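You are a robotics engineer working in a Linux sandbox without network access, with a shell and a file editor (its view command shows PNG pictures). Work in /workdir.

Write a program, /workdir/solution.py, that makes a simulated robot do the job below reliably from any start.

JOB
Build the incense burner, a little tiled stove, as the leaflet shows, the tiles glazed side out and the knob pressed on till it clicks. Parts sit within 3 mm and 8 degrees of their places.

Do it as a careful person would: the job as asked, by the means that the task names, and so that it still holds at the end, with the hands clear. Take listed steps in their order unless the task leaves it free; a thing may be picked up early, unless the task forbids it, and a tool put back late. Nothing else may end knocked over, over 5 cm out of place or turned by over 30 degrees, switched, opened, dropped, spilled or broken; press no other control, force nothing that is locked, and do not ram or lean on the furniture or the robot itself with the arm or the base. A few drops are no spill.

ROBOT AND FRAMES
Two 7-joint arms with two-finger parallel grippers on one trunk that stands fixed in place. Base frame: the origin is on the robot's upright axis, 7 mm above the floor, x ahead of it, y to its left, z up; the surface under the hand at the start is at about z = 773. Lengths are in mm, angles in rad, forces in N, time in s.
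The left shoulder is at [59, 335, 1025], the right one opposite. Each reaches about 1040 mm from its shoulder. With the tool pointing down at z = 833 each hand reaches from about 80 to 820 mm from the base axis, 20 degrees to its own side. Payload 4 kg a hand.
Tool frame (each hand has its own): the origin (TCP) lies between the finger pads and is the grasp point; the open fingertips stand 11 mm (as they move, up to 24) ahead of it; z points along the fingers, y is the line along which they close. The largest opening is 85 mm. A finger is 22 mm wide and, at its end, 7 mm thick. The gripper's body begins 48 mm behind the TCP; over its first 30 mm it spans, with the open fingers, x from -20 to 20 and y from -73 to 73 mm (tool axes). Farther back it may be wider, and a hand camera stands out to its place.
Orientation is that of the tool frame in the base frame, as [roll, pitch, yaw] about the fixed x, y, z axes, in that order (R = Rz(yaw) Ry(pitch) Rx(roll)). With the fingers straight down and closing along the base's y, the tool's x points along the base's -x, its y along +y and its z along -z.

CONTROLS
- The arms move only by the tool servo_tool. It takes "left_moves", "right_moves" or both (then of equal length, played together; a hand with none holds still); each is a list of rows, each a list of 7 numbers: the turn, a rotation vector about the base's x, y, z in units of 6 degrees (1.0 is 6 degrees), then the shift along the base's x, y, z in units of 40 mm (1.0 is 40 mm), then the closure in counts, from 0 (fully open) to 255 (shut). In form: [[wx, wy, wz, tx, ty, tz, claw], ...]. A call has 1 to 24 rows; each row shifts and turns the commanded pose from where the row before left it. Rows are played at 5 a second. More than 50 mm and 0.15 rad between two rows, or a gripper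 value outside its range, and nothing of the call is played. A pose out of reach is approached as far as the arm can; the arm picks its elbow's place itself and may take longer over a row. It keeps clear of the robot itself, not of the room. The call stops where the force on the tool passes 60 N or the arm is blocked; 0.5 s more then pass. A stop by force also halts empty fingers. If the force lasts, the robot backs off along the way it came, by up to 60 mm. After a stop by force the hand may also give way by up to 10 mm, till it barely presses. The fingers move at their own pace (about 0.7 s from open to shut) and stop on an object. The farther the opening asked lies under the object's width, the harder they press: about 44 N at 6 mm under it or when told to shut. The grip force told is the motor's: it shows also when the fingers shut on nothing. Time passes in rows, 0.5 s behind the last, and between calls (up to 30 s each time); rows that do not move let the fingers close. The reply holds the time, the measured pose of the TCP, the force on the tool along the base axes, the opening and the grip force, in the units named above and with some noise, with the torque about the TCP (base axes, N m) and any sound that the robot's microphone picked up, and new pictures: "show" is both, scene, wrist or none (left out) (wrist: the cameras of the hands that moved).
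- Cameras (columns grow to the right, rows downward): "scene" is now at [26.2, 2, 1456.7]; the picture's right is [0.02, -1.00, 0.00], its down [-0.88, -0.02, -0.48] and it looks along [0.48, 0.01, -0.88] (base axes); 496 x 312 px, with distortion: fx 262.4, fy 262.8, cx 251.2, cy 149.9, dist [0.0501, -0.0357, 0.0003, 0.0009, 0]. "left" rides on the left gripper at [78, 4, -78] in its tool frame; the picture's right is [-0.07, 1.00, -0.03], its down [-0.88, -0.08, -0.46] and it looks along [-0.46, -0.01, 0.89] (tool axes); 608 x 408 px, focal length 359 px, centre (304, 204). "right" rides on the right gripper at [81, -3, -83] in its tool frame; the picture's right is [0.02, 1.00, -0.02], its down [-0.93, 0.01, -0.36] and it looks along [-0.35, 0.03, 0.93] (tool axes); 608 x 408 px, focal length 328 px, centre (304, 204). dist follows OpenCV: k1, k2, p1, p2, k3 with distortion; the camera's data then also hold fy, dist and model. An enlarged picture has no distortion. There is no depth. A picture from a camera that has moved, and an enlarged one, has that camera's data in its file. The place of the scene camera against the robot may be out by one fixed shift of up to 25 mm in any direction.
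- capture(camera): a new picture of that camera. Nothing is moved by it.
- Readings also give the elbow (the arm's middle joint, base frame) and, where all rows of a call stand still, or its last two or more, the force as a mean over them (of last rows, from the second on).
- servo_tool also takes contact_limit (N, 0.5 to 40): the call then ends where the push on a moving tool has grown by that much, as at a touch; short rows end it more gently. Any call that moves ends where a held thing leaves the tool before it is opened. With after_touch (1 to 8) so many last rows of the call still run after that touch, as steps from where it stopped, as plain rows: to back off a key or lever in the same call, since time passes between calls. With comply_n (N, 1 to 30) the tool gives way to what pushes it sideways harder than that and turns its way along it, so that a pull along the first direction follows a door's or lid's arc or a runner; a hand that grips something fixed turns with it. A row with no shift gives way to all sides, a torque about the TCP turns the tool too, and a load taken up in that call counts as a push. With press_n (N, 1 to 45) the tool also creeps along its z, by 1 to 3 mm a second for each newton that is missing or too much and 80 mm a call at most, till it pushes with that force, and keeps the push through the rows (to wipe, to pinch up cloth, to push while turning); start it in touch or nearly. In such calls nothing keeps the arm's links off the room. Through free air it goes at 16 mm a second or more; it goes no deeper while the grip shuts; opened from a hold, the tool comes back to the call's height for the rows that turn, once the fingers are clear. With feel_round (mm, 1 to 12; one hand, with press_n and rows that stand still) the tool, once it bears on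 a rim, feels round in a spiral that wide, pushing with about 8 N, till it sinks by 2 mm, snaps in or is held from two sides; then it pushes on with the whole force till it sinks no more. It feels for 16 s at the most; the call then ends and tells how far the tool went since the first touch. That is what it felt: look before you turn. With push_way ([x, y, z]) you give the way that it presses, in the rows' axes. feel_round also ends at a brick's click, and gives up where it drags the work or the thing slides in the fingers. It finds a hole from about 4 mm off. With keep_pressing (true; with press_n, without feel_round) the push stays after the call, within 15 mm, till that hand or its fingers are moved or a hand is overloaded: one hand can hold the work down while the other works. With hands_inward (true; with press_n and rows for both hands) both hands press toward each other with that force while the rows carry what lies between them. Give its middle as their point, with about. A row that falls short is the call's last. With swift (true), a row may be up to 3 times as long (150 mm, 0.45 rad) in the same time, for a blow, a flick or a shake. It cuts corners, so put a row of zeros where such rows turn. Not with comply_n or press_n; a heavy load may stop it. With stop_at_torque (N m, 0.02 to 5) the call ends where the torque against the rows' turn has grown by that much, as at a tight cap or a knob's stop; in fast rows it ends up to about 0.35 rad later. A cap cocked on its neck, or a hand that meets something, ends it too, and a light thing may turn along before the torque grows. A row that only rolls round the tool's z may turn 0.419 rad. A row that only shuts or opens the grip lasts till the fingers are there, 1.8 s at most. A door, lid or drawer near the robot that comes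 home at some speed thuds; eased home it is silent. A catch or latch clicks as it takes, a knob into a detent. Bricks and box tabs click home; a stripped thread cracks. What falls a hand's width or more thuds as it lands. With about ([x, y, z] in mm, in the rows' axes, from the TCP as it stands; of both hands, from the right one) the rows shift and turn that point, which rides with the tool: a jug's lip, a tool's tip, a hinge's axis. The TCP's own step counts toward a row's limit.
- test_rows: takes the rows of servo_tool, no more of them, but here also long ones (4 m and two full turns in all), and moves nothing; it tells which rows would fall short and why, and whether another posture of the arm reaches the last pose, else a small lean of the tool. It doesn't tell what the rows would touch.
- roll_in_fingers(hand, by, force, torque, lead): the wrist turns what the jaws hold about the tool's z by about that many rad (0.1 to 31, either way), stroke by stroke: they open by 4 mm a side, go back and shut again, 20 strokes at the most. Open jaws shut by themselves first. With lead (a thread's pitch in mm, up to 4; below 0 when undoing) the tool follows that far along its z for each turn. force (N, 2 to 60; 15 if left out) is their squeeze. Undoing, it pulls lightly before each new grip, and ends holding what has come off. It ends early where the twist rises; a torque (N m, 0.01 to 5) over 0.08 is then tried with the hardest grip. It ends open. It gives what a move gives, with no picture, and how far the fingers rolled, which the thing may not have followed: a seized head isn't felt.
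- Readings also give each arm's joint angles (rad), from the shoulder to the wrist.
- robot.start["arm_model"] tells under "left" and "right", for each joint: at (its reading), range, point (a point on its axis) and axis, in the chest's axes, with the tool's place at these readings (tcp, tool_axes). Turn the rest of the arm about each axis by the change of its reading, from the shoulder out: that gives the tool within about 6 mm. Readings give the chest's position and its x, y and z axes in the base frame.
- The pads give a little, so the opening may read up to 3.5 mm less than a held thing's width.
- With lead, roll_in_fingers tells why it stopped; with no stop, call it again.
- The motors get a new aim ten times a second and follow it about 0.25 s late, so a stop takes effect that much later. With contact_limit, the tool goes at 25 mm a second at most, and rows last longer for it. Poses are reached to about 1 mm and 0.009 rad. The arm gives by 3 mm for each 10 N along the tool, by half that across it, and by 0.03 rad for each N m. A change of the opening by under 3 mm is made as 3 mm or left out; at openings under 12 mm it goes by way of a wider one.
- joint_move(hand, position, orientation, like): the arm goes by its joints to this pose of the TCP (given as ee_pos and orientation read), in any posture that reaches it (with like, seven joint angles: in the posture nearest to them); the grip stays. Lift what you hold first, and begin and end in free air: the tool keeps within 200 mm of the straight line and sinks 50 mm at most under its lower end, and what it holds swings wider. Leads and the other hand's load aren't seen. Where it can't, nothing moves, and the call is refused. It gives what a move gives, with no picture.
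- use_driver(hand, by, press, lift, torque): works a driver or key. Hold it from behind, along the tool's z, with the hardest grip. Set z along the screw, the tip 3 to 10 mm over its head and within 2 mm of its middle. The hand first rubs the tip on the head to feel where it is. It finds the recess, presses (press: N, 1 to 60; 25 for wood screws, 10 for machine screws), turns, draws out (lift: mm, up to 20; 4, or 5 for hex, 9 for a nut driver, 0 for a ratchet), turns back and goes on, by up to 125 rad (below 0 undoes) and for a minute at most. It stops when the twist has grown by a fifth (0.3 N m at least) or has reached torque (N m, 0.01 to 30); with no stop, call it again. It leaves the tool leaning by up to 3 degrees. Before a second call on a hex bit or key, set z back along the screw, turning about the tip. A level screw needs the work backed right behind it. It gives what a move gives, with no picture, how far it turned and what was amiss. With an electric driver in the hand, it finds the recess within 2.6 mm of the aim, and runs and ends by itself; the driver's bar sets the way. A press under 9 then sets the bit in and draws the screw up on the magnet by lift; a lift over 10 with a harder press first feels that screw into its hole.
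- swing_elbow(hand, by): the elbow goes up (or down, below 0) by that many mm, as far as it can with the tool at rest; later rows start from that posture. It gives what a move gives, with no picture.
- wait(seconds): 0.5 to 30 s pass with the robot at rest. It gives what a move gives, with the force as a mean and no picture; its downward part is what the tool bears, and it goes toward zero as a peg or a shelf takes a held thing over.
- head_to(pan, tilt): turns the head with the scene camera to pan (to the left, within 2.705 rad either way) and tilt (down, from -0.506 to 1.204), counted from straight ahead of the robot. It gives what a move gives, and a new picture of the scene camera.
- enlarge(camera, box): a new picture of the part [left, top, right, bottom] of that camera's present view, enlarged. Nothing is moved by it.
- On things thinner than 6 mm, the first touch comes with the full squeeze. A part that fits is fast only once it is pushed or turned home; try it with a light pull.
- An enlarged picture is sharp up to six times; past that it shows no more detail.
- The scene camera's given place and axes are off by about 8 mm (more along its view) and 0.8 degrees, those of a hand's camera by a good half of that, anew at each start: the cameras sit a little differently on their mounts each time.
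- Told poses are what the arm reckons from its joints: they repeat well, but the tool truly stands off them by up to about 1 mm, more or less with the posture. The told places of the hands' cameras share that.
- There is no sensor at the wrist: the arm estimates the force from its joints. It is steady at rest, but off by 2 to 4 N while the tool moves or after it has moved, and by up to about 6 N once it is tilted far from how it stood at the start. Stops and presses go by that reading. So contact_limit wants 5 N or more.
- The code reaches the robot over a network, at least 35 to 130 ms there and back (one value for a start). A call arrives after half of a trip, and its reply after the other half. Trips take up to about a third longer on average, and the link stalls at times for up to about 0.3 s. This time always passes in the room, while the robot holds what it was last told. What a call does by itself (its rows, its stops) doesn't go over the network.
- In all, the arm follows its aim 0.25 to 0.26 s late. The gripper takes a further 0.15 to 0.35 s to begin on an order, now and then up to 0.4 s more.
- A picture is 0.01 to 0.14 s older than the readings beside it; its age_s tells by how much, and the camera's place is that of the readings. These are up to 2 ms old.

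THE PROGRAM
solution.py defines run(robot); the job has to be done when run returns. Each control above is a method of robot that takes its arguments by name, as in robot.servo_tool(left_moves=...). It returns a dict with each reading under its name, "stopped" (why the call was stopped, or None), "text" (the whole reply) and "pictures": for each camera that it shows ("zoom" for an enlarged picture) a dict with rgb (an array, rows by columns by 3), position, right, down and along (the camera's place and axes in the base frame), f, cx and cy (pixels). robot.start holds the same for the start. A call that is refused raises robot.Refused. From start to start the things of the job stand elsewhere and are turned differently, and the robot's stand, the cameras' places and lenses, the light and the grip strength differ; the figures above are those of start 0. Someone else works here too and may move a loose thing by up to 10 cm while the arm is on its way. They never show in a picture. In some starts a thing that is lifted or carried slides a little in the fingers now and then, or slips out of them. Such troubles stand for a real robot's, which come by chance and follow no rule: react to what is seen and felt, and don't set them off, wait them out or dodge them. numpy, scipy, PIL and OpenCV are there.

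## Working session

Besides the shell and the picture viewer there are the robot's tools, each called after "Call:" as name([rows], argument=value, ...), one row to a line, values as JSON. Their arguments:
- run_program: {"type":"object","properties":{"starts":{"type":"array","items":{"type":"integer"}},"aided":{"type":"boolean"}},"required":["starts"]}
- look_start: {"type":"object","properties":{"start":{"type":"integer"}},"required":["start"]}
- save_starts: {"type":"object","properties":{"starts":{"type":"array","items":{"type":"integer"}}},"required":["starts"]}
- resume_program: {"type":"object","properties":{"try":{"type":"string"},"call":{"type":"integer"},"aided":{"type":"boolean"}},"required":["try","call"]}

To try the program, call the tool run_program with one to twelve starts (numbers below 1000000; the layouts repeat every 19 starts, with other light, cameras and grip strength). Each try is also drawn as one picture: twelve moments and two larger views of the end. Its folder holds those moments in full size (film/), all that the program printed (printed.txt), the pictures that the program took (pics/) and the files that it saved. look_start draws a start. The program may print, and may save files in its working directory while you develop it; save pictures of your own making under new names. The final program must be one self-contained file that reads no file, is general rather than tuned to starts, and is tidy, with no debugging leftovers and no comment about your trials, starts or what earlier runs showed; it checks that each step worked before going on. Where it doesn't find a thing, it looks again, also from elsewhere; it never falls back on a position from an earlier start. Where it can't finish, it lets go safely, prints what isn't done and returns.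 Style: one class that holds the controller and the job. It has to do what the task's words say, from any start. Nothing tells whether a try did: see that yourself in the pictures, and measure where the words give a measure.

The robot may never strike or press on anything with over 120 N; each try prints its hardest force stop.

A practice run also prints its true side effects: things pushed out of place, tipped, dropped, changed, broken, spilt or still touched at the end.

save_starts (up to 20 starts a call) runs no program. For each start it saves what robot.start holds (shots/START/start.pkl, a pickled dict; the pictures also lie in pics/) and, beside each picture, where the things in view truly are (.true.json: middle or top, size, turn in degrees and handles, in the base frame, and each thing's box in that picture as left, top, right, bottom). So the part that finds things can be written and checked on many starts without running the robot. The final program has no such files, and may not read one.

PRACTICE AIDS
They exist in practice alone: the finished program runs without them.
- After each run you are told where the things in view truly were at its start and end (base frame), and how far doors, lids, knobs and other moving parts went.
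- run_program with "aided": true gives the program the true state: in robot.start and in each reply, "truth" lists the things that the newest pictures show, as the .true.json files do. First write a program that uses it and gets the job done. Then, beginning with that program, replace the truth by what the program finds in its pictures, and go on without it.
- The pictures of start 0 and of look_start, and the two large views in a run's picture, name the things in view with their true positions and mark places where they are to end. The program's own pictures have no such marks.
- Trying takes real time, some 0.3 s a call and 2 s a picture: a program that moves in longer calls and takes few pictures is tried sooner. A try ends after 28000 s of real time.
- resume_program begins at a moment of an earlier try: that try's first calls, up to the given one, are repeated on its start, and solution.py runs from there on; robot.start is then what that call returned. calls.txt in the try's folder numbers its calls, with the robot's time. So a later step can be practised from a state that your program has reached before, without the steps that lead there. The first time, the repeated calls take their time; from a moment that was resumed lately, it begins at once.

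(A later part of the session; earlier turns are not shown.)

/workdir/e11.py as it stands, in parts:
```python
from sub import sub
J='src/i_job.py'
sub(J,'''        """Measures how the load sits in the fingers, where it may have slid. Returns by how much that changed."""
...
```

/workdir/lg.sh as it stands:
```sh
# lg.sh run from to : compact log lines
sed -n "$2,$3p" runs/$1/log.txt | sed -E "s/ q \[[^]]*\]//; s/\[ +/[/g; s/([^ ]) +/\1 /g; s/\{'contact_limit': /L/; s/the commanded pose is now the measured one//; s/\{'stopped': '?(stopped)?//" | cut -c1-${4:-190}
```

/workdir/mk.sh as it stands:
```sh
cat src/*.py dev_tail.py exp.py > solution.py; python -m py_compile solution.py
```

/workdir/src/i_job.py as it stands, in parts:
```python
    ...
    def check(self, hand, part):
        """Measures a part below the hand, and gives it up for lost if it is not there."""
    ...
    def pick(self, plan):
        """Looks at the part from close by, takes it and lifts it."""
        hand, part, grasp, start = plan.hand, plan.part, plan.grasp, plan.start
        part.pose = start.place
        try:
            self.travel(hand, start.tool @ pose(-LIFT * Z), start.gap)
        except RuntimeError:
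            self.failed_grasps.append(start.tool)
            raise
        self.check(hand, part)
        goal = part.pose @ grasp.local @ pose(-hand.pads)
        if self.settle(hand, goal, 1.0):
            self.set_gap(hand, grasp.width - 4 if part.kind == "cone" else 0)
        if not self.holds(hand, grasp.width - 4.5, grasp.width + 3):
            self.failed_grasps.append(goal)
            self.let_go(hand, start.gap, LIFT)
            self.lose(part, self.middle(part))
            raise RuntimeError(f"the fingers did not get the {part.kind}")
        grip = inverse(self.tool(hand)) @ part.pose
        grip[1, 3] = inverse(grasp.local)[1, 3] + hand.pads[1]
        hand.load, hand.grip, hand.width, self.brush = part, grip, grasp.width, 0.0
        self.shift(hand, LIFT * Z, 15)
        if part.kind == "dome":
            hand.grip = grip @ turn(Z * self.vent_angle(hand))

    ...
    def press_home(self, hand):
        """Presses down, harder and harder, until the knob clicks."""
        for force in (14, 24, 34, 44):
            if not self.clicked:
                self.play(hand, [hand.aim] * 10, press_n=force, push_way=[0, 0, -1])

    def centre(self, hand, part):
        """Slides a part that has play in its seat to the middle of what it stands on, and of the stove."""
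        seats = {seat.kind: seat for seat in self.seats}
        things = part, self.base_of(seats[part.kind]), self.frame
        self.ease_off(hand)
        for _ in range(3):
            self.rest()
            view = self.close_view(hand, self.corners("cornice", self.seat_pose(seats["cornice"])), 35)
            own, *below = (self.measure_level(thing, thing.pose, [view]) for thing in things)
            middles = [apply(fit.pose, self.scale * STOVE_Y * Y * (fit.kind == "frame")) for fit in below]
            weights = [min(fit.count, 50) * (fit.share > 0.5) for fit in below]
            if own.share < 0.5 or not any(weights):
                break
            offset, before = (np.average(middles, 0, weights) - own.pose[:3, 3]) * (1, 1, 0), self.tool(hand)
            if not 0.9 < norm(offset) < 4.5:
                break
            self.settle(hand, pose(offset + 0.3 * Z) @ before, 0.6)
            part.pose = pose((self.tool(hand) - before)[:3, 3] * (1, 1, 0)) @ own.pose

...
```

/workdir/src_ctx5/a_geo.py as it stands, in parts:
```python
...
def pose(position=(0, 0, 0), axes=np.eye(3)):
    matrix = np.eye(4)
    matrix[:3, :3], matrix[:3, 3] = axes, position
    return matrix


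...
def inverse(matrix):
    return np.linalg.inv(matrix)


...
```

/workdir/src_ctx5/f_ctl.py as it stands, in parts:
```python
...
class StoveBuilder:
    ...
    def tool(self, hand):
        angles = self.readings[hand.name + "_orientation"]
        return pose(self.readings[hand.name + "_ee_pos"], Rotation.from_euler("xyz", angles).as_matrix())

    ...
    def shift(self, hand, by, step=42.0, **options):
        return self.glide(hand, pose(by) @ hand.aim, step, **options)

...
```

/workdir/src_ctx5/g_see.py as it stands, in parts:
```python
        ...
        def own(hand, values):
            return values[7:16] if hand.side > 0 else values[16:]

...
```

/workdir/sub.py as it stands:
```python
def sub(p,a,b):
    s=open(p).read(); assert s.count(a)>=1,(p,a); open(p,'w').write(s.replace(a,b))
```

```bash
cd /workdir && for d in runs/01[3-9]_* runs/02*; do if grep -q press_n $d/log.txt; then echo == $d; n=$(grep -n press_n $d/log.txt | head -1 | cut -d: -f1); sh lg.sh ${d#runs/} $((n-1)) $((n+32)) 140 | grep -E '^ *\. [lr] ' | sed -E 's/gap ([0-9.]+) [0-9.]+ t [0-9.]+/g\1/' | awk '{print} / [56] \[/{exit}'; fi; done | head -90
```

```text
== runs/013_start0
   . r #606 9 [486.05 11.53 961.9 ] err [0.25 0.27 7.5 ] F [-0.6, -0.5, 0.9] g16.0 L7} "stopped in row 8 (right hand): the f
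   . r #607 10 [486.05 11.53 969.4 ] err [0.55 0.67 -0.9 ] F [-1.9, 0.3, 15.5] g16.0 {'press_n': 15, 'push_way': [0, 0, -1]}
   . r #608 10 [486.06 11.54 968.49] err [0.54 0.66 -0.09] F [-3.4, -1.9, 27.0] g16.0 {'press_n': 28, 'push_way': [0, 0, -1]
== runs/013_start1
   . l #493 9 [534.57 85.36 975.25] err [0.03 -0.76 6.85] F [-0.9, -2.0, -0.4] g16.1 L7} "stopped in row 9 (left hand): the 
   . l #494 10 [534.57 85.36 982.1 ] err [0.33 -1.46 -1.1 ] F [-1.3, -0.5, 15.9] g16.1 {'press_n': 15, 'push_way': [0, 0, -1
   . l #495 10 [534.59 85.35 980.99] err [1.71 -2.35 -0.39] F [-2.8, 0.1, 28.5] g16.1 {'press_n': 28, 'push_way': [0, 0, -1]
== runs/013_start2
   . l #464 9 [482.91 24.43 960.32] err [0.09 -0.23 5.48] F [-2.0, 0.4, 1.7] g16.0 L7} "stopped in row 9 (left hand): the fo
   . l #465 10 [482.91 24.43 965.8 ] err [0.39 -0.63 -0.1 ] F [-3.4, 1.5, 14.4] g16.0 {'press_n': 15, 'push_way': [0, 0, -1]
   . l #466 10 [482.91 24.42 965.7 ] err [0.59 -0.92 0.1 ] F [-4.2, 4.1, 29.0] g16.0 {'press_n': 28, 'push_way': [0, 0, -1]}
== runs/013_start3
   . l #533 9 [400.67 74.28 968.68] err [-0.17 -0.58 8.12] F [-0.1, 0.1, 1.7] g16.1 L7} "stopped in row 7 (left hand): the f
   . l #534 10 [400.67 74.28 976.8 ] err [-0.07 -0.48 -1.2 ] F [-1.9, 2.8, 13.9] g16.1 {'press_n': 15, 'push_way': [0, 0, -1
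   . l #535 10 [400.68 74.28 975.6 ] err [0.42 -0.68 -2.8 ] F [-3.0, 3.8, 26.7] g16.1 {'press_n': 28, 'push_way': [0, 0, -1]
== runs/013_start4
   . l #483 9 [516.5 145.26 968.78] err [0.3 -0.26 6.62] F [2.0, 2.7, 3.5] g15.7 L7} "stopped in row 8 (left hand): the forc
   . l #484 10 [516.5 145.26 975.4 ] err [0.2 -0.36 -1.3 ] F [-0.5, 3.4, 15.1] g15.7 {'press_n': 15, 'push_way': [0, 0, -1]}
   . l #485 10 [516.5 145.26 974.1 ] err [0.7 -0.66 -0.1 ] F [-2.6, 4.4, 27.2] g15.7 {'press_n': 28, 'push_way': [0, 0, -1]}
== runs/013_start5
   . l #717 9 [574.57 48.48 957.08] err [0.33 -0.08 7.02] F [0.3, 0.2, 3.1] g15.1 L7} "stopped in row 8 (left hand): the fo
   . l #718 10 [574.57 48.48 964.1 ] err [0.63 -0.58 -1.3 ] F [-1.7, 0.8, 15.0] g15.1 {'press_n': 15, 'push_way': [0, 0, -1
   . l #719 10 [574.57 48.48 962.8 ] err [1.03 -0.98 -0.1 ] F [-4.4, 3.6, 29.0] g15.1 {'press_n': 28, 'push_way': [0, 0, -1
== runs/015_start20
   . l #523 13 [538.09 79.69 971.13] err [-0.19 -0.49 12.07] F [1.2, -1.3, 2.9] g16.0 L7} "stopped in row 9 (left hand): the
   . l #524 10 [538.09 79.69 983.2 ] err [0.71 -0.79 -0.4 ] F [0.9, -0.9, 12.7] g16.0 {'press_n': 14, 'push_way': [0, 0, -1]
   . l #525 10 [538.1 79.69 982.79] err [0.8 -0.89 -0.89] F [-0.7, 1.4, 23.4] g16.0 {'press_n': 24, 'push_way': [0, 0, -1]} 
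== runs/015_start24
   . l #492 12 [570.94 46.34 952.29] err [-0.14 -0.54 11.91] F [-1.5, -0.4, 1.2] g15.1 L7} "stopped in row 9 (left hand): th
   . l #493 10 [570.94 46.34 964.2 ] err [0.86 -1.04 -1.2 ] F [-3.5, 0.8, 14.1] g15.1 {'press_n': 14, 'push_way': [0, 0, -1]
   . l #494 1 [570.95 46.34 963. ] err [0.95 -1.04 0. ] F [-3.5, 0.8, 14.2] g15.1 
   . l #495 1 [570.95 46.34 963. ] err [0.75 -0.94 0. ] F [-1.7, -0.3, -0.1] g26.7 
   . l #496 5 [570.95 46.34 1023. ] err [-0.65 0.26 -10. ] F [0.2, -0.1, -2.1] g26.7 
== runs/015_start27
   . l #523 13 [351.88 121.08 963.52] err [0.12 -0.48 12.28] F [-1.4, 0.8, 2.7] g15.2 L7} "stopped in row 9 (left hand): the
   . l #524 10 [351.88 121.08 975.8 ] err [0.62 -0.78 -0.4 ] F [-2.6, 1.3, 13.7] g15.2 {'press_n': 14, 'push_way': [0, 0, -1
   . l #525 10 [351.88 121.08 975.39] err [1.32 -0.98 -0.99] F [-3.5, 3.4, 23.8] g15.2 {'press_n': 24, 'push_way': [0, 0, -1
== runs/017_start41
   . l #699 13 [401.05 74.54 963.54] err [0.45 -0.24 12.56] F [2.0, -1.0, 1.6] g15.6 L7} "stopped in row 10 (left hand): th
   . l #700 10 [401.05 74.54 976.1 ] err [0.65 -0.34 -0.3 ] F [-0.2, 0.0, 13.7] g15.6 {'press_n': 14, 'push_way': [0, 0, -1
   . l #701 10 [401.05 74.54 975.79] err [0.25 -0.44 -0.89] F [-2.6, 1.5, 23.6] g15.6 {'press_n': 24, 'push_way': [0, 0, -1
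    . l #702 1 [401.06 74.54 974.9 ] err [0.34 -0.54 0. ] F [-2.5, 1.4, 23.6] g15.6 
    . l #705 1 [399.68 75.37 975.2 ] err [1.72 -1.37 -0.3 ] F [1.3, 0.0, 22.6] g15.6 L8} 
    . l #706 1 [399.68 75.37 975.2 ] err [1.62 -1.37 -0.3 ] F [2.0, -1.6, 22.0] g15.6 L8} 
    . l #707 1 [399.68 75.37 975.2 ] err [0.92 -0.87 -0.2 ] F [3.1, -2.5, 21.3] g15.6 L8} 
    . l #710 1 [399.62 75.28 975.3 ] err [-0.12 0.12 -0.3 ] F [3.2, -2.8, 19.6] g15.6 L8} 
   . l #713 1 [399.62 75.28 975. ] err [-0.12 0.12 0. ] F [3.1, -2.7, 19.7] g15.6 
   . l #714 1 [399.62 75.28 975. ] err [-0.22 0.22 0. ] F [1.6, -0.8, 0.6] g28.1 
   . l #715 5 [399.62 75.28 1035. ] err [-3.22 2.52 -11.3 ] F [-0.1, 0.4, -0.2] g28.1 
== runs/017_start64
   . l #2012 13 [556.28 136.19 952.1 ] err [0.42 -0.09 12.9 ] F [-1.8, 0.2, 2.4] g15.7 L7} "stopped in row 10 (left hand): 
   . l #2013 10 [556.28 136.19 965. ] err [0.72 0.11 -1.4 ] F [-1.6, 0.1, 13.7] g15.7 {'press_n': 14, 'push_way': [0, 0, -1
    . l #2014 1 [556.29 136.19 963.6 ] err [0.71 0.11 0. ] F [-1.7, 0.0, 13.7] g15.7 
   . l #2017 1 [556.29 136.19 963.6 ] err [0.71 0.11 0. ] F [-1.6, 0.1, 13.7] g15.7 
   . l #2018 1 [556.29 136.19 963.6 ] err [0.61 0.11 -0.1 ] F [-1.9, 0.2, 1.9] g26.8 
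   . l #2019 5 [556.29 136.19 1023.6 ] err [-0.09 0.11 -7.3 ] F [-1.6, -0.1, 1.0] g26.8 
== runs/017_start65
   . l #630 12 [351.44 121.47 964.08] err [0.46 -0.47 11.92] F [0.2, -1.3, 0.6] g15.1 L7} "stopped in row 9 (left hand): th
   . l #631 10 [351.44 121.47 976. ] err [0.56 -0.47 -1.2 ] F [-1.9, -0.5, 14.6] g15.1 {'press_n': 14, 'push_way': [0, 0, -
    . l #632 1 [351.44 121.46 974.8 ] err [0.56 -0.46 0. ] F [-2.0, -0.4, 14.6] g15.1 
    . l #635 1 [350.43 121.33 975.1 ] err [1.47 -0.43 -0.3 ] F [1.6, -0.1, 12.0] g15.1 L8} 
    . l #636 1 [350.43 121.33 975.1 ] err [1.47 -0.33 -0.3 ] F [2.3, -2.0, 11.5] g15.1 L8} 
    . l #637 1 [350.43 121.33 975.1 ] err [0.47 -0.13 -0.3 ] F [1.6, -0.4, 11.5] g15.1 L8} 
   . l #640 1 [350.43 121.33 974.8 ] err [0.37 -0.13 0. ] F [1.5, -0.3, 11.3] g15.1 
   . l #641 1 [350.43 121.33 974.8 ] err [0.27 -0.03 0. ] F [-0.5, -0.4, -0.7] g26.9 
   . l #642 5 [350.43 121.33 1034.8 ] err [-1.93 1.27 -5.3 ] F [0.0, -0.6, -1.7] g26.9 
== runs/018_start39
   . l #655 13 [537.51 78.81 970.29] err [0.59 -0.01 11.61] F [-1.0, -1.0, 0.4] g16.1 L7} "stopped in row 9 (left hand): th
   . l #656 10 [537.51 78.81 981.9 ] err [0.69 -0.01 -1.2 ] F [-2.4, 0.6, 14.1] g16.1 {'press_n': 14, 'push_way': [0, 0, -1
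    . l #657 1 [537.51 78.81 980.7 ] err [0.69 -0.01 0. ] F [-2.4, 0.7, 14.0] g16.1 
    . l #660 1 [537.62 80.68 981. ] err [0.48 -1.78 -0.3 ] F [-1.0, -2.2, 13.6] g16.1 L8} 
    . l #661 1 [537.62 80.68 981. ] err [0.08 -0.68 -0.3 ] F [-1.0, -2.6, 13.2] g16.1 L8} 
    . l #662 1 [537.62 80.68 981. ] err [0.08 -0.68 -0.3 ] F [-1.0, -2.6, 13.1] g16.1 L8} 
    . l #665 1 [537.33 81.3 981. ] err [-0.03 -0.1 -0.4 ] F [-1.6, -3.1, 12.0] g16.1 L8} 
   . l #668 1 [537.33 81.3 980.6 ] err [-0.03 0.1 0. ] F [-1.5, -3.1, 12.0] g16.1 
   . l #669 1 [537.33 81.3 980.6 ] err [-0.23 0.2 -0.1 ] F [-0.9, -0.8, -0.9] g28.3 
   . l #670 5 [537.33 81.3 1040.6 ] err [-1.03 2.3 -7.8 ] F [-0.9, -0.3, -0.2] g28.3 
== runs/018_start40
   . r #1043 13 [480.41 26.49 955.41] err [0.29 0.11 11.89] F [0.1, 0.9, 1.1] g16.0 L7} "stopped in row 9 (right hand): the
   . r #1044 10 [480.41 26.49 967.3 ] err [-0.01 0.41 -1.1 ] F [-0.1, 1.6, 12.1] g16.0 {'press_n': 14, 'push_way': [0, 0, -
    . r #1045 1 [480.41 26.5 966.2 ] err [-0.01 0.4 -0.1 ] F [-0.3, 1.5, 12.3] g16.0 
    . r #1048 1 [478.26 27.95 966.4 ] err [1.74 -0.75 -0.2 ] F [2.3, 0.7, 12.0] g16.0 L8} 
    . r #1049 1 [478.26 27.95 966.4 ] err [0.44 -0.25 -0.4 ] F [2.6, -0.4, 11.0] g16.0 L8} 
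    . r #1052 1 [477.54 28.33 966.2 ] err [1.06 -0.53 -0.3 ] F [2.8, -0.2, 11.3] g16.0 L8} 
    . r #1053 1 [477.54 28.33 966.2 ] err [-0.54 0.77 -0.2 ] F [2.9, -1.4, 10.3] g16.0 L8} 
    . r #1054 1 [477.54 28.33 966.2 ] err [-0.44 0.67 -0.2 ] F [1.9, -0.9, 10.3] g16.0 L8} 
   . r #1057 1 [477.54 28.33 966. ] err [-0.44 0.67 0. ] F [1.9, -0.8, 10.1] g16.0 
   . r #1058 1 [477.54 28.33 966. ] err [-0.44 0.47 0. ] F [1.0, 0.4, -2.2] g27.9 
   . r #1059 5 [477.54 28.33 1026. ] err [-1.94 0.97 -6.8 ] F [0.8, 0.0, -0.9] g27.9 
```

```bash
cd /workdir && cat > e12.py <<'E'
from sub import sub
J='src/i_job.py'
sub(J,'''            offset, before = (np.average(middles, 0, weights) - own.pose[:3, 3]) * (1, 1, 0), self.tool(hand)
''','''            part.pose, before = own.pose, self.tool(hand)
            offset = (np.average(middles, 0, weights) - part.pose[:3, 3]) * (1, 1, 0)
''')
sub(J,"* (1, 1, 0)) @ own.pose","* (1, 1, 0)) @ part.pose")
sub(J,'''push_way=[0, 0, -1])
''','''push_way=[0, 0, -1])
                self.shift(hand, 8 * Z, 2, contact_limit=5)  # the stop takes the push off again
''')
sub(J,'''        self.check(hand, part)

    def press_home''','''        self.check(hand, part)
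        if seat.name == "knob" and self.clicked:
            base.pose = part.pose @ inverse(local)

    def press_home''')
E
python e12.py; sh mk.sh; sed -n '/def put/,/def set_down/p' src/i_job.py; rm -f runs/00[89]_*/pics/* runs/01[0-9]_*/pics/*
```

```text
    def put(self, hand, seat):
        """Lines the load up with a seat by sight, lowers it in by touch and lets go."""
        part, base, end = hand.load, self.base_of(seat), self.aim_load(hand, seat)
        if not end:
            raise RuntimeError(f"the {part.kind} cannot reach its place as it is held")
        local, on_board = inverse(base.pose) @ end.place, base is self.board

        def above(height, aside=(0, 0)):
            tool = base.pose @ local @ inverse(hand.grip)
            return pose(rot(Z * heading(tool[:3, 0])) @ np.r_[aside, height]) @ tool

        def height():
            return (self.tool(hand) - above(0))[2, 3]

        def sight():
            self.rest()
            tools = self.tool(hand), above(seat.depth - 5)
            view = self.close_view(hand, np.vstack([self.corners(part.kind, tool @ hand.grip) for tool in tools]), 25)
            return (0 if on_board else self.sight_base(base, view)) + self.sight_load(hand, view)

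        # The cornice would hide the frame, so it is held aside for the look.
        lookout = next(((x, 0) for x in (-60, -40, -20) if seat.name == "cornice"
                        and self.reachable(hand, above(seat.depth + 22, (x, 0)))), (0, 0))
        self.travel(hand, above(seat.depth + 22, lookout))
        self.clicked = False
        for number, aside in enumerate(FEELING):
            if sight() > 2.5:
                self.settle(hand, above(seat.depth + 12, lookout), 2)
                sight()
            bite = fingertip(hand.width) - self.corners(part.kind, hand.grip)[:, 2].min()
            if part.kind in ("tile", "door") and bite < 5 and not on_board:
                raise RuntimeError(f"the {part.kind} has slid too far in the fingers")
            if self.settle(hand, above(seat.depth + 4, aside), 2 if on_board else 0.5):
                self.shift(hand, -(height() + 10) * Z, 2, contact_limit=7)
            seated = height() < seat.enough
            if seated and (abs(height()) < 1.3 or number or seat.name not in LOOSE_FITTING):
                break
            touched_at = 0 if seated else np.clip(height(), seat.depth - 1.6, seat.depth)
            if abs(touched_at - height()) < 12:
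                self.correct_height(hand, touched_at - height())
            self.shift(hand, (seat.depth + 12 - height()) * Z, 10)
            self.glide(hand, above(seat.depth + 12, lookout), 15)
        else:
            raise RuntimeError(f"the {part.kind} does not go into its place")
        if seat.name == "knob":
            self.press_home(hand)
            self.centre(hand, base)
        part.pose = base.pose @ local
        if seat.name in LOOSE_FITTING:
            self.centre(hand, part)
        self.let_go(hand, end.gap, max(LIFT, seat.depth))
        self.check(hand, part)
        if seat.name == "knob" and self.clicked:
            base.pose = part.pose @ inverse(local)

    def press_home(self, hand):
        """Presses down, harder and harder, until the knob clicks."""
        for force in (14, 24, 34, 44):
            if not self.clicked:
                self.play(hand, [hand.aim] * 10, press_n=force, push_way=[0, 0, -1])
                self.shift(hand, 8 * Z, 2, contact_limit=5)  # the stop takes the push off again

    def centre(self, hand, part):
        """Slides a part that has play in its seat to the middle of what it stands on, and of the stove."""
        seats = {seat.kind: seat for seat in self.seats}
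        things = part, self.base_of(seats[part.kind]), self.frame
        self.ease_off(hand)
        for _ in range(3):
            self.rest()
            view = self.close_view(hand, self.corners("cornice", self.seat_pose(seats["cornice"])), 35)
            own, *below = (self.measure_level(thing, thing.pose, [view]) for thing in things)
            middles = [apply(fit.pose, self.scale * STOVE_Y * Y * (fit.kind == "frame")) for fit in below]
            weights = [min(fit.count, 50) * (fit.share > 0.5) for fit in below]
            if own.share < 0.5 or not any(weights):
                break
            part.pose, before = own.pose, self.tool(hand)
            offset = (np.average(middles, 0, weights) - part.pose[:3, 3]) * (1, 1, 0)
            if not 0.9 < norm(offset) < 4.5:
                break
            self.settle(hand, pose(offset + 0.3 * Z) @ before, 0.6)
            part.pose = pose((self.tool(hand) - before)[:3, 3] * (1, 1, 0)) @ part.pose

    def set_down(self, hand):
```

Call:
run_program(starts=[80,83,25,95,103,97])

```text
start 80: the program ran to its end; ended at 865 s after 530 calls; force stops 0; side effects: none; picture: runs/022_start80/film.png
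truly, at the start (base frame, mm): model stove frame middle [507.0, 146.0, 840.0], turned -87.0 degrees; model bench middle [340.0, 574.0, 809.0], turned -64.0 degrees; model bench middle [480.0, -196.0, 809.0], turned 1.0 degrees; fire door tile middle [433.0, 311.0, 812.0], turned 94.0 degrees; stove tile middle [387.0, 364.0, 812.0], turned 110.0 degrees; stove tile middle [387.0, 298.0, 812.0], turned 103.0 degrees; stove tile middle [358.0, 436.0, 812.0], turned -86.0 degrees; stove tile middle [372.0, -79.0, 812.0], turned 78.0 degrees; stove tile middle [395.0, -112.0, 812.0], turned 95.0 degrees; stove tile middle [387.0, 3.0, 812.0], turned -86.0 degrees; stove tile middle [429.0, 376.0, 812.0], turned 94.0 degrees; stove tile middle [425.0, 440.0, 812.0], turned 95.0 degrees; stove tile middle [454.0, 7.0, 812.0], turned 94.0 degrees; stove tile middle [458.0, -58.0, 812.0], turned 94.0 degrees; stove tile middle [462.0, -122.0, 812.0], turned 94.0 degrees; stove cornice middle [527.0, 437.0, 804.0], turned 160.0 degrees
truly, at the end (base frame, mm): model stove frame middle [543.0, 141.0, 840.0], turned -74.0 degrees; model bench middle [529.0, 223.0, 819.0], turned -75.0 degrees; model bench middle [574.0, 64.0, 819.0], turned 106.0 degrees; fire door tile middle [518.0, 162.0, 828.0], turned -74.0 degrees; stove tile middle [536.0, 194.0, 828.0], turned -164.0 degrees; stove tile middle [584.0, 126.0, 828.0], turned 106.0 degrees; stove tile middle [570.0, 176.0, 828.0], turned 106.0 degrees; stove tile middle [570.0, 176.0, 868.0], turned 106.0 degrees; stove tile middle [584.0, 126.0, 868.0], turned 106.0 degrees; stove tile middle [533.0, 111.0, 828.0], turned -74.0 degrees; stove tile middle [536.0, 195.0, 868.0], turned -164.0 degrees; stove tile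 middle [518.0, 162.0, 868.0], turned -74.0 degrees; stove tile middle [566.0, 92.0, 868.0], turned 16.0 degrees; stove tile middle [566.0, 92.0, 828.0], turned 16.0 degrees; stove tile middle [533.0, 111.0, 868.0], turned -74.0 degrees; stove cornice middle [462.0, 96.0, 809.0], turned 117.0 degrees
the tile slipped from the left hand
the cornice does not go into its place
there is no room to put down the cornice
there is no room to put down the cornice
there is no room to put down the cornice
there is no room to put down the cornice
there is no room to put down the cornice
there is no room to put down the cornice
there is no room to put down the cornice
there is no room to put down the cornice
there is no room to put down the cornice
Not done: cornice, dish, cone, dome, knob, pressing the knob home

start 83: the program ran to its end; ended at 1352 s after 972 calls; force stops 0; side effects: cell blue was pushed out of place; picture: runs/022_start83/film.png
truly, at the start (base frame, mm): model stove frame middle [532.0, 140.0, 833.0], turned -101.0 degrees; model bench middle [412.0, 257.0, 801.0], turned -61.0 degrees; model bench middle [394.0, -258.0, 801.0], turned 172.0 degrees; fire door tile middle [472.0, -121.0, 805.0], turned 92.0 degrees; stove tile middle [391.0, 372.0, 805.0], turned 92.0 degrees; stove tile middle [411.0, 430.0, 805.0], turned 102.0 degrees; stove tile middle [402.0, 5.0, 805.0], turned 92.0 degrees; stove tile middle [387.0, -59.0, 805.0], turned 88.0 degrees; stove tile middle [406.0, -123.0, 805.0], turned 92.0 degrees; stove tile middle [477.0, 294.0, 805.0], turned 80.0 degrees; stove tile middle [431.0, 377.0, 805.0], turned 102.0 degrees; stove tile middle [455.0, 438.0, 805.0], turned 92.0 degrees; stove tile middle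 [468.0, 7.0, 805.0], turned 91.0 degrees; stove tile middle [448.0, -62.0, 805.0], turned 94.0 degrees; stove tile middle [393.0, 308.0, 805.0], turned -90.0 degrees; stove cornice middle [593.0, 429.0, 797.0], turned 175.0 degrees
truly, at the end (base frame, mm): model stove frame middle [532.0, 141.0, 833.0], turned -101.0 degrees; model bench middle [525.0, 58.0, 811.0], turned -101.0 degrees; model bench middle [555.0, 220.0, 811.0], turned 79.0 degrees; fire door tile middle [520.0, 170.0, 820.0], turned -101.0 degrees; stove tile middle [561.0, 108.0, 860.0], turned 79.0 degrees; stove tile middle [510.0, 118.0, 820.0], turned -101.0 degrees; stove tile middle [531.0, 87.0, 860.0], turned -11.0 degrees; stove tile middle [519.0, 171.0, 860.0], turned -101.0 degrees; stove tile middle [531.0, 87.0, 820.0], turned -11.0 degrees; stove tile middle [562.0, 108.0, 820.0], turned 79.0 degrees; stove tile middle [571.0, 160.0, 860.0], turned 79.0 degrees; stove tile middle [572.0, 160.0, 820.0], turned 79.0 degrees; stove tile middle [510.0, 118.0, 860.0], turned -101.0 degrees; stove tile middle [551.0, 192.0, 820.0], turned 169.0 degrees; stove tile middle [551.0, 191.0, 860.0], turned 169.0 degrees; stove cornice middle [541.0, 139.0, 886.0], turned 79.0 degrees
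the dome slipped from the right hand
no dome is in sight
no dome is in sight
no dome is in sight
no dome is in sight
no dome is in sight
no dome is in sight
no dome is in sight
no dome is in sight
Not done: dome, knob, pressing the knob home

start 25: the program ran to its end; ended at 906 s after 571 calls; force stops 0; side effects: none; picture: runs/022_start25/film.png
truly, at the start (base frame, mm): model stove frame middle [416.0, 38.0, 830.0], turned -102.0 degrees; model bench middle [272.0, 76.0, 797.0], turned -140.0 degrees; model bench middle [283.0, -319.0, 797.0], turned 159.0 degrees; fire door tile middle [342.0, -129.0, 801.0], turned 85.0 degrees; stove tile middle [306.0, 263.0, 801.0], turned 85.0 degrees; stove tile middle [328.0, 314.0, 801.0], turned 86.0 degrees; stove tile middle [273.0, -123.0, 801.0], turned 85.0 degrees; stove tile middle [267.0, -190.0, 801.0], turned 85.0 degrees; stove tile middle [282.0, -243.0, 801.0], turned 74.0 degrees; stove tile middle [370.0, 189.0, 801.0], turned 85.0 degrees; stove tile middle [353.0, 251.0, 801.0], turned 81.0 degrees; stove tile middle [382.0, 325.0, 801.0], turned 85.0 degrees; stove tile middle [300.0, 195.0, 801.0], turned 85.0 degrees; stove tile middle [317.0, -185.0, 801.0], turned 85.0 degrees; stove tile middle [331.0, -264.0, 801.0], turned 85.0 degrees; stove cornice middle [482.0, 317.0, 793.0], turned -126.0 degrees
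truly, at the end (base frame, mm): model stove frame middle [416.0, 36.0, 830.0], turned -102.0 degrees; model bench middle [444.0, 119.0, 808.0], turned -103.0 degrees; model bench middle [407.0, -51.0, 808.0], turned -103.0 degrees; fire door tile middle [404.0, 67.0, 817.0], turned -102.0 degrees; stove tile middle [414.0, -21.0, 859.0], turned -12.0 degrees; stove tile middle [392.0, 12.0, 817.0], turned -103.0 degrees; stove tile middle [392.0, 12.0, 859.0], turned -103.0 degrees; stove tile middle [458.0, 56.0, 859.0], turned 77.0 degrees; stove tile middle [437.0, 88.0, 817.0], turned 168.0 degrees; stove tile middle [414.0, -21.0, 817.0], turned -12.0 degrees; stove tile middle [447.0, 0.0, 817.0], turned 78.0 degrees; stove tile middle [403.0, 67.0, 859.0], turned -102.0 degrees; stove cornice middle [425.0, 32.0, 886.0], turned 78.0 degrees; incense dish middle [426.0, 31.0, 899.0], turned -55.0 degrees; stove dome middle [425.0, 33.0, 919.0], turned -162.0 degrees; dome knob middle [425.0, 33.0, 952.0], turned -41.0 degrees
The incense burner is built.

start 95: the program ran to its end; ended at 905 s after 564 calls; force stops 0; side effects: none; picture: runs/022_start95/film.png
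truly, at the start (base frame, mm): model stove frame middle [490.0, 16.0, 831.0], turned 161.0 degrees; model bench middle [519.0, 258.0, 798.0], turned -3.0 degrees; model bench middle [590.0, -389.0, 798.0], turned 32.0 degrees; fire door tile middle [395.0, -204.0, 802.0], turned 87.0 degrees; stove tile middle [399.0, 254.0, 802.0], turned 82.0 degrees; stove tile middle [403.0, 315.0, 802.0], turned 71.0 degrees; stove tile middle [399.0, -137.0, 802.0], turned 87.0 degrees; stove tile middle [417.0, 175.0, 802.0], turned 87.0 degrees; stove tile middle [391.0, -270.0, 802.0], turned 87.0 degrees; stove tile middle [485.0, 171.0, 802.0], turned 87.0 degrees; stove tile middle [462.0, 245.0, 802.0], turned 89.0 degrees; stove tile middle [493.0, 304.0, 802.0], turned 87.0 degrees; stove tile middle [448.0, -136.0, 802.0], turned 78.0 degrees; stove tile middle [464.0, -208.0, 802.0], turned 87.0 degrees; stove tile middle [460.0, -274.0, 802.0], turned 87.0 degrees; stove cornice middle [603.0, 349.0, 794.0], turned 130.0 degrees
truly, at the end (base frame, mm): model stove frame middle [490.0, 16.0, 831.0], turned 161.0 degrees; model bench middle [407.0, 35.0, 809.0], turned -19.0 degrees; model bench middle [568.0, -20.0, 809.0], turned 161.0 degrees; stove tile middle [453.0, -10.0, 859.0], turned -20.0 degrees; stove tile middle [453.0, -10.0, 818.0], turned -19.0 degrees; stove tile middle [522.0, 24.0, 859.0], turned 160.0 degrees; stove tile middle [540.0, -11.0, 859.0], turned 71.0 degrees; stove tile middle [436.0, 26.0, 859.0], turned -109.0 degrees; stove tile middle [504.0, -28.0, 859.0], turned -20.0 degrees; stove tile middle [504.0, -28.0, 818.0], turned -19.0 degrees; stove tile middle [539.0, -11.0, 818.0], turned 71.0 degrees; stove tile middle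 [471.0, 43.0, 818.0], turned 161.0 degrees; stove tile middle [436.0, 26.0, 818.0], turned -109.0 degrees; stove cornice middle [489.0, 7.0, 886.0], turned 160.0 degrees; incense dish middle [489.0, 8.0, 898.0], turned 42.0 degrees; incense cone middle [488.0, 8.0, 913.0], turned -95.0 degrees
The incense burner is built.

start 103: the program ran to its end; ended at 663 s after 393 calls; force stops 0; side effects: none; picture: runs/022_start103/film.png
truly, at the start (base frame, mm): model stove frame middle [351.0, 112.0, 842.0], turned 4.0 degrees; model bench middle [358.0, 461.0, 811.0], turned 68.0 degrees; model bench middle [465.0, -322.0, 802.0], turned -1.0 degrees; stove tile middle [355.0, 286.0, 814.0], turned 106.0 degrees; stove tile middle [353.0, -10.0, 814.0], turned 94.0 degrees; stove tile middle [357.0, -74.0, 814.0], turned 93.0 degrees; stove tile middle [362.0, -138.0, 814.0], turned 94.0 degrees; stove cornice middle [431.0, 344.0, 806.0], turned -171.0 degrees; incense cone middle [463.0, -84.0, 806.0], turned -98.0 degrees; stove dome middle [510.0, -181.0, 822.0], turned 154.0 degrees; dome knob middle [327.0, -130.0, 802.0], turned 147.0 degrees; stove leaflet middle [590.0, 127.0, 919.0], turned -86.0 degrees; rechargeable battery middle [560.0, -123.0, 793.0], turned 129.0 degrees; stove work board middle [366.0, 142.0, 796.0], turned -86.0 degrees; rechargeable battery middle [644.0, -206.0, 793.0], turned 124.0 degrees; candle snuffer middle [580.0, -332.0, 802.0], turned -88.0 degrees
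truly, at the end (base frame, mm): model stove frame middle [349.0, 112.0, 842.0], turned 4.0 degrees; model bench middle [431.0, 126.0, 821.0], turned -176.0 degrees; stove tile middle [373.0, 149.0, 869.0], turned -176.0 degrees; stove tile middle [377.0, 96.0, 830.0], turned 4.0 degrees; stove cornice middle [388.0, 535.0, 806.0], turned 145.0 degrees; incense cone middle [463.0, -84.0, 806.0], turned -98.0 degrees; raclette cheese slice middle [368.0, -567.0, 802.0], turned 105.0 degrees; raclette cheese slice middle [374.0, -636.0, 802.0], turned 100.0 degrees; snack board middle [374.0, -636.0, 792.0], turned 99.0 degrees; candle lighter trigger button middle [475.0, -411.0, 810.0], slid to -0.0 (shut 0.0, open 3.0); candle lighter middle [487.0, -413.0, 797.0], turned -102.0 degrees; raclette cheese slice middle [381.0, -706.0, 802.0], turned 95.0 degrees; raclette pan middle [610.0, -537.0, 795.0], turned -116.0 degrees; tax form pad middle [619.0, 530.0, 791.0], turned -90.0 degrees; raclette pan middle [558.0, -710.0, 795.0], turned -57.0 degrees
truly, parts that move: candle lighter trigger button slides from 0 (shut) to 3 (open) mm: -0 at the start, -0 to -0 on the way, -0 at the end
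it found no way there; nothing moved
there is no room to put down the cornice
there is no room to put down the cornice
there is no room to put down the cornice
there is no room to put down the cornice
there is no room to put down the cornice
there is no room to put down the cornice
there is no room to put down the cornice
there is no room to put down the cornice
there is no room to put down the cornice
Not done: cornice, dish, cone, dome, knob, pressing the knob home

start 97: the program ran to its end; ended at 931 s after 572 calls; force stops 0; side effects: none; picture: runs/022_start97/film.png
truly, at the start (base frame, mm): model stove frame middle [474.0, 27.0, 830.0], turned -102.0 degrees; model bench middle [495.0, -289.0, 796.0], turned -111.0 degrees; fire door tile middle [383.0, 174.0, 800.0], turned 95.0 degrees; stove tile middle [340.0, -151.0, 800.0], turned 95.0 degrees; stove tile middle [346.0, -219.0, 800.0], turned 95.0 degrees; stove tile middle [370.0, -276.0, 800.0], turned 96.0 degrees; stove tile middle [354.0, 250.0, 800.0], turned -76.0 degrees; stove tile middle [371.0, 309.0, 800.0], turned 95.0 degrees; stove tile middle [381.0, -140.0, 800.0], turned 114.0 degrees; stove tile middle [416.0, -213.0, 800.0], turned 95.0 degrees; stove tile middle [422.0, -281.0, 800.0], turned 95.0 degrees; stove cornice middle [521.0, 285.0, 792.0], turned 25.0 degrees; incense dish middle [304.0, -164.0, 788.0], turned -168.0 degrees; stove dome middle [583.0, -353.0, 809.0], turned -56.0 degrees; dome knob middle [608.0, -297.0, 778.0], turned 30.0 degrees; stove leaflet middle [647.0, 6.0, 910.0], turned -85.0 degrees
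truly, at the end (base frame, mm): model stove frame middle [474.0, 28.0, 830.0], turned -102.0 degrees; model bench middle [466.0, -59.0, 807.0], turned -102.0 degrees; fire door tile middle [461.0, 59.0, 816.0], turned -101.0 degrees; stove tile middle [505.0, -7.0, 816.0], turned 78.0 degrees; stove tile middle [472.0, -29.0, 816.0], turned -11.0 degrees; stove tile middle [472.0, -28.0, 858.0], turned -12.0 degrees; stove tile middle [461.0, 60.0, 858.0], turned -102.0 degrees; stove cornice middle [483.0, 27.0, 886.0], turned 78.0 degrees; candle lighter trigger button middle [435.0, -546.0, 795.0], slid to -0.0 (shut 0.0, open 3.0); candle lighter middle [447.0, -543.0, 781.0], turned -76.0 degrees; raclette cheese slice middle [444.0, -714.0, 786.0], turned 105.0 degrees; honey jar middle [632.0, 578.0, 818.0], turned 77.0 degrees; raclette cheese slice middle [450.0, -784.0, 786.0], turned 100.0 degrees; snack board middle [450.0, -784.0, 776.0], turned 99.0 degrees; raclette pan middle [617.0, -641.0, 780.0], turned -69.0 degrees; morris board middle [395.0, 797.0, 777.0], turned 95.0 degrees
truly, parts that move: candle lighter trigger button slides from 0 (shut) to 3 (open) mm: -0 at the start, -0 to -0 on the way, -0 at the end
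The incense burner is built.
```

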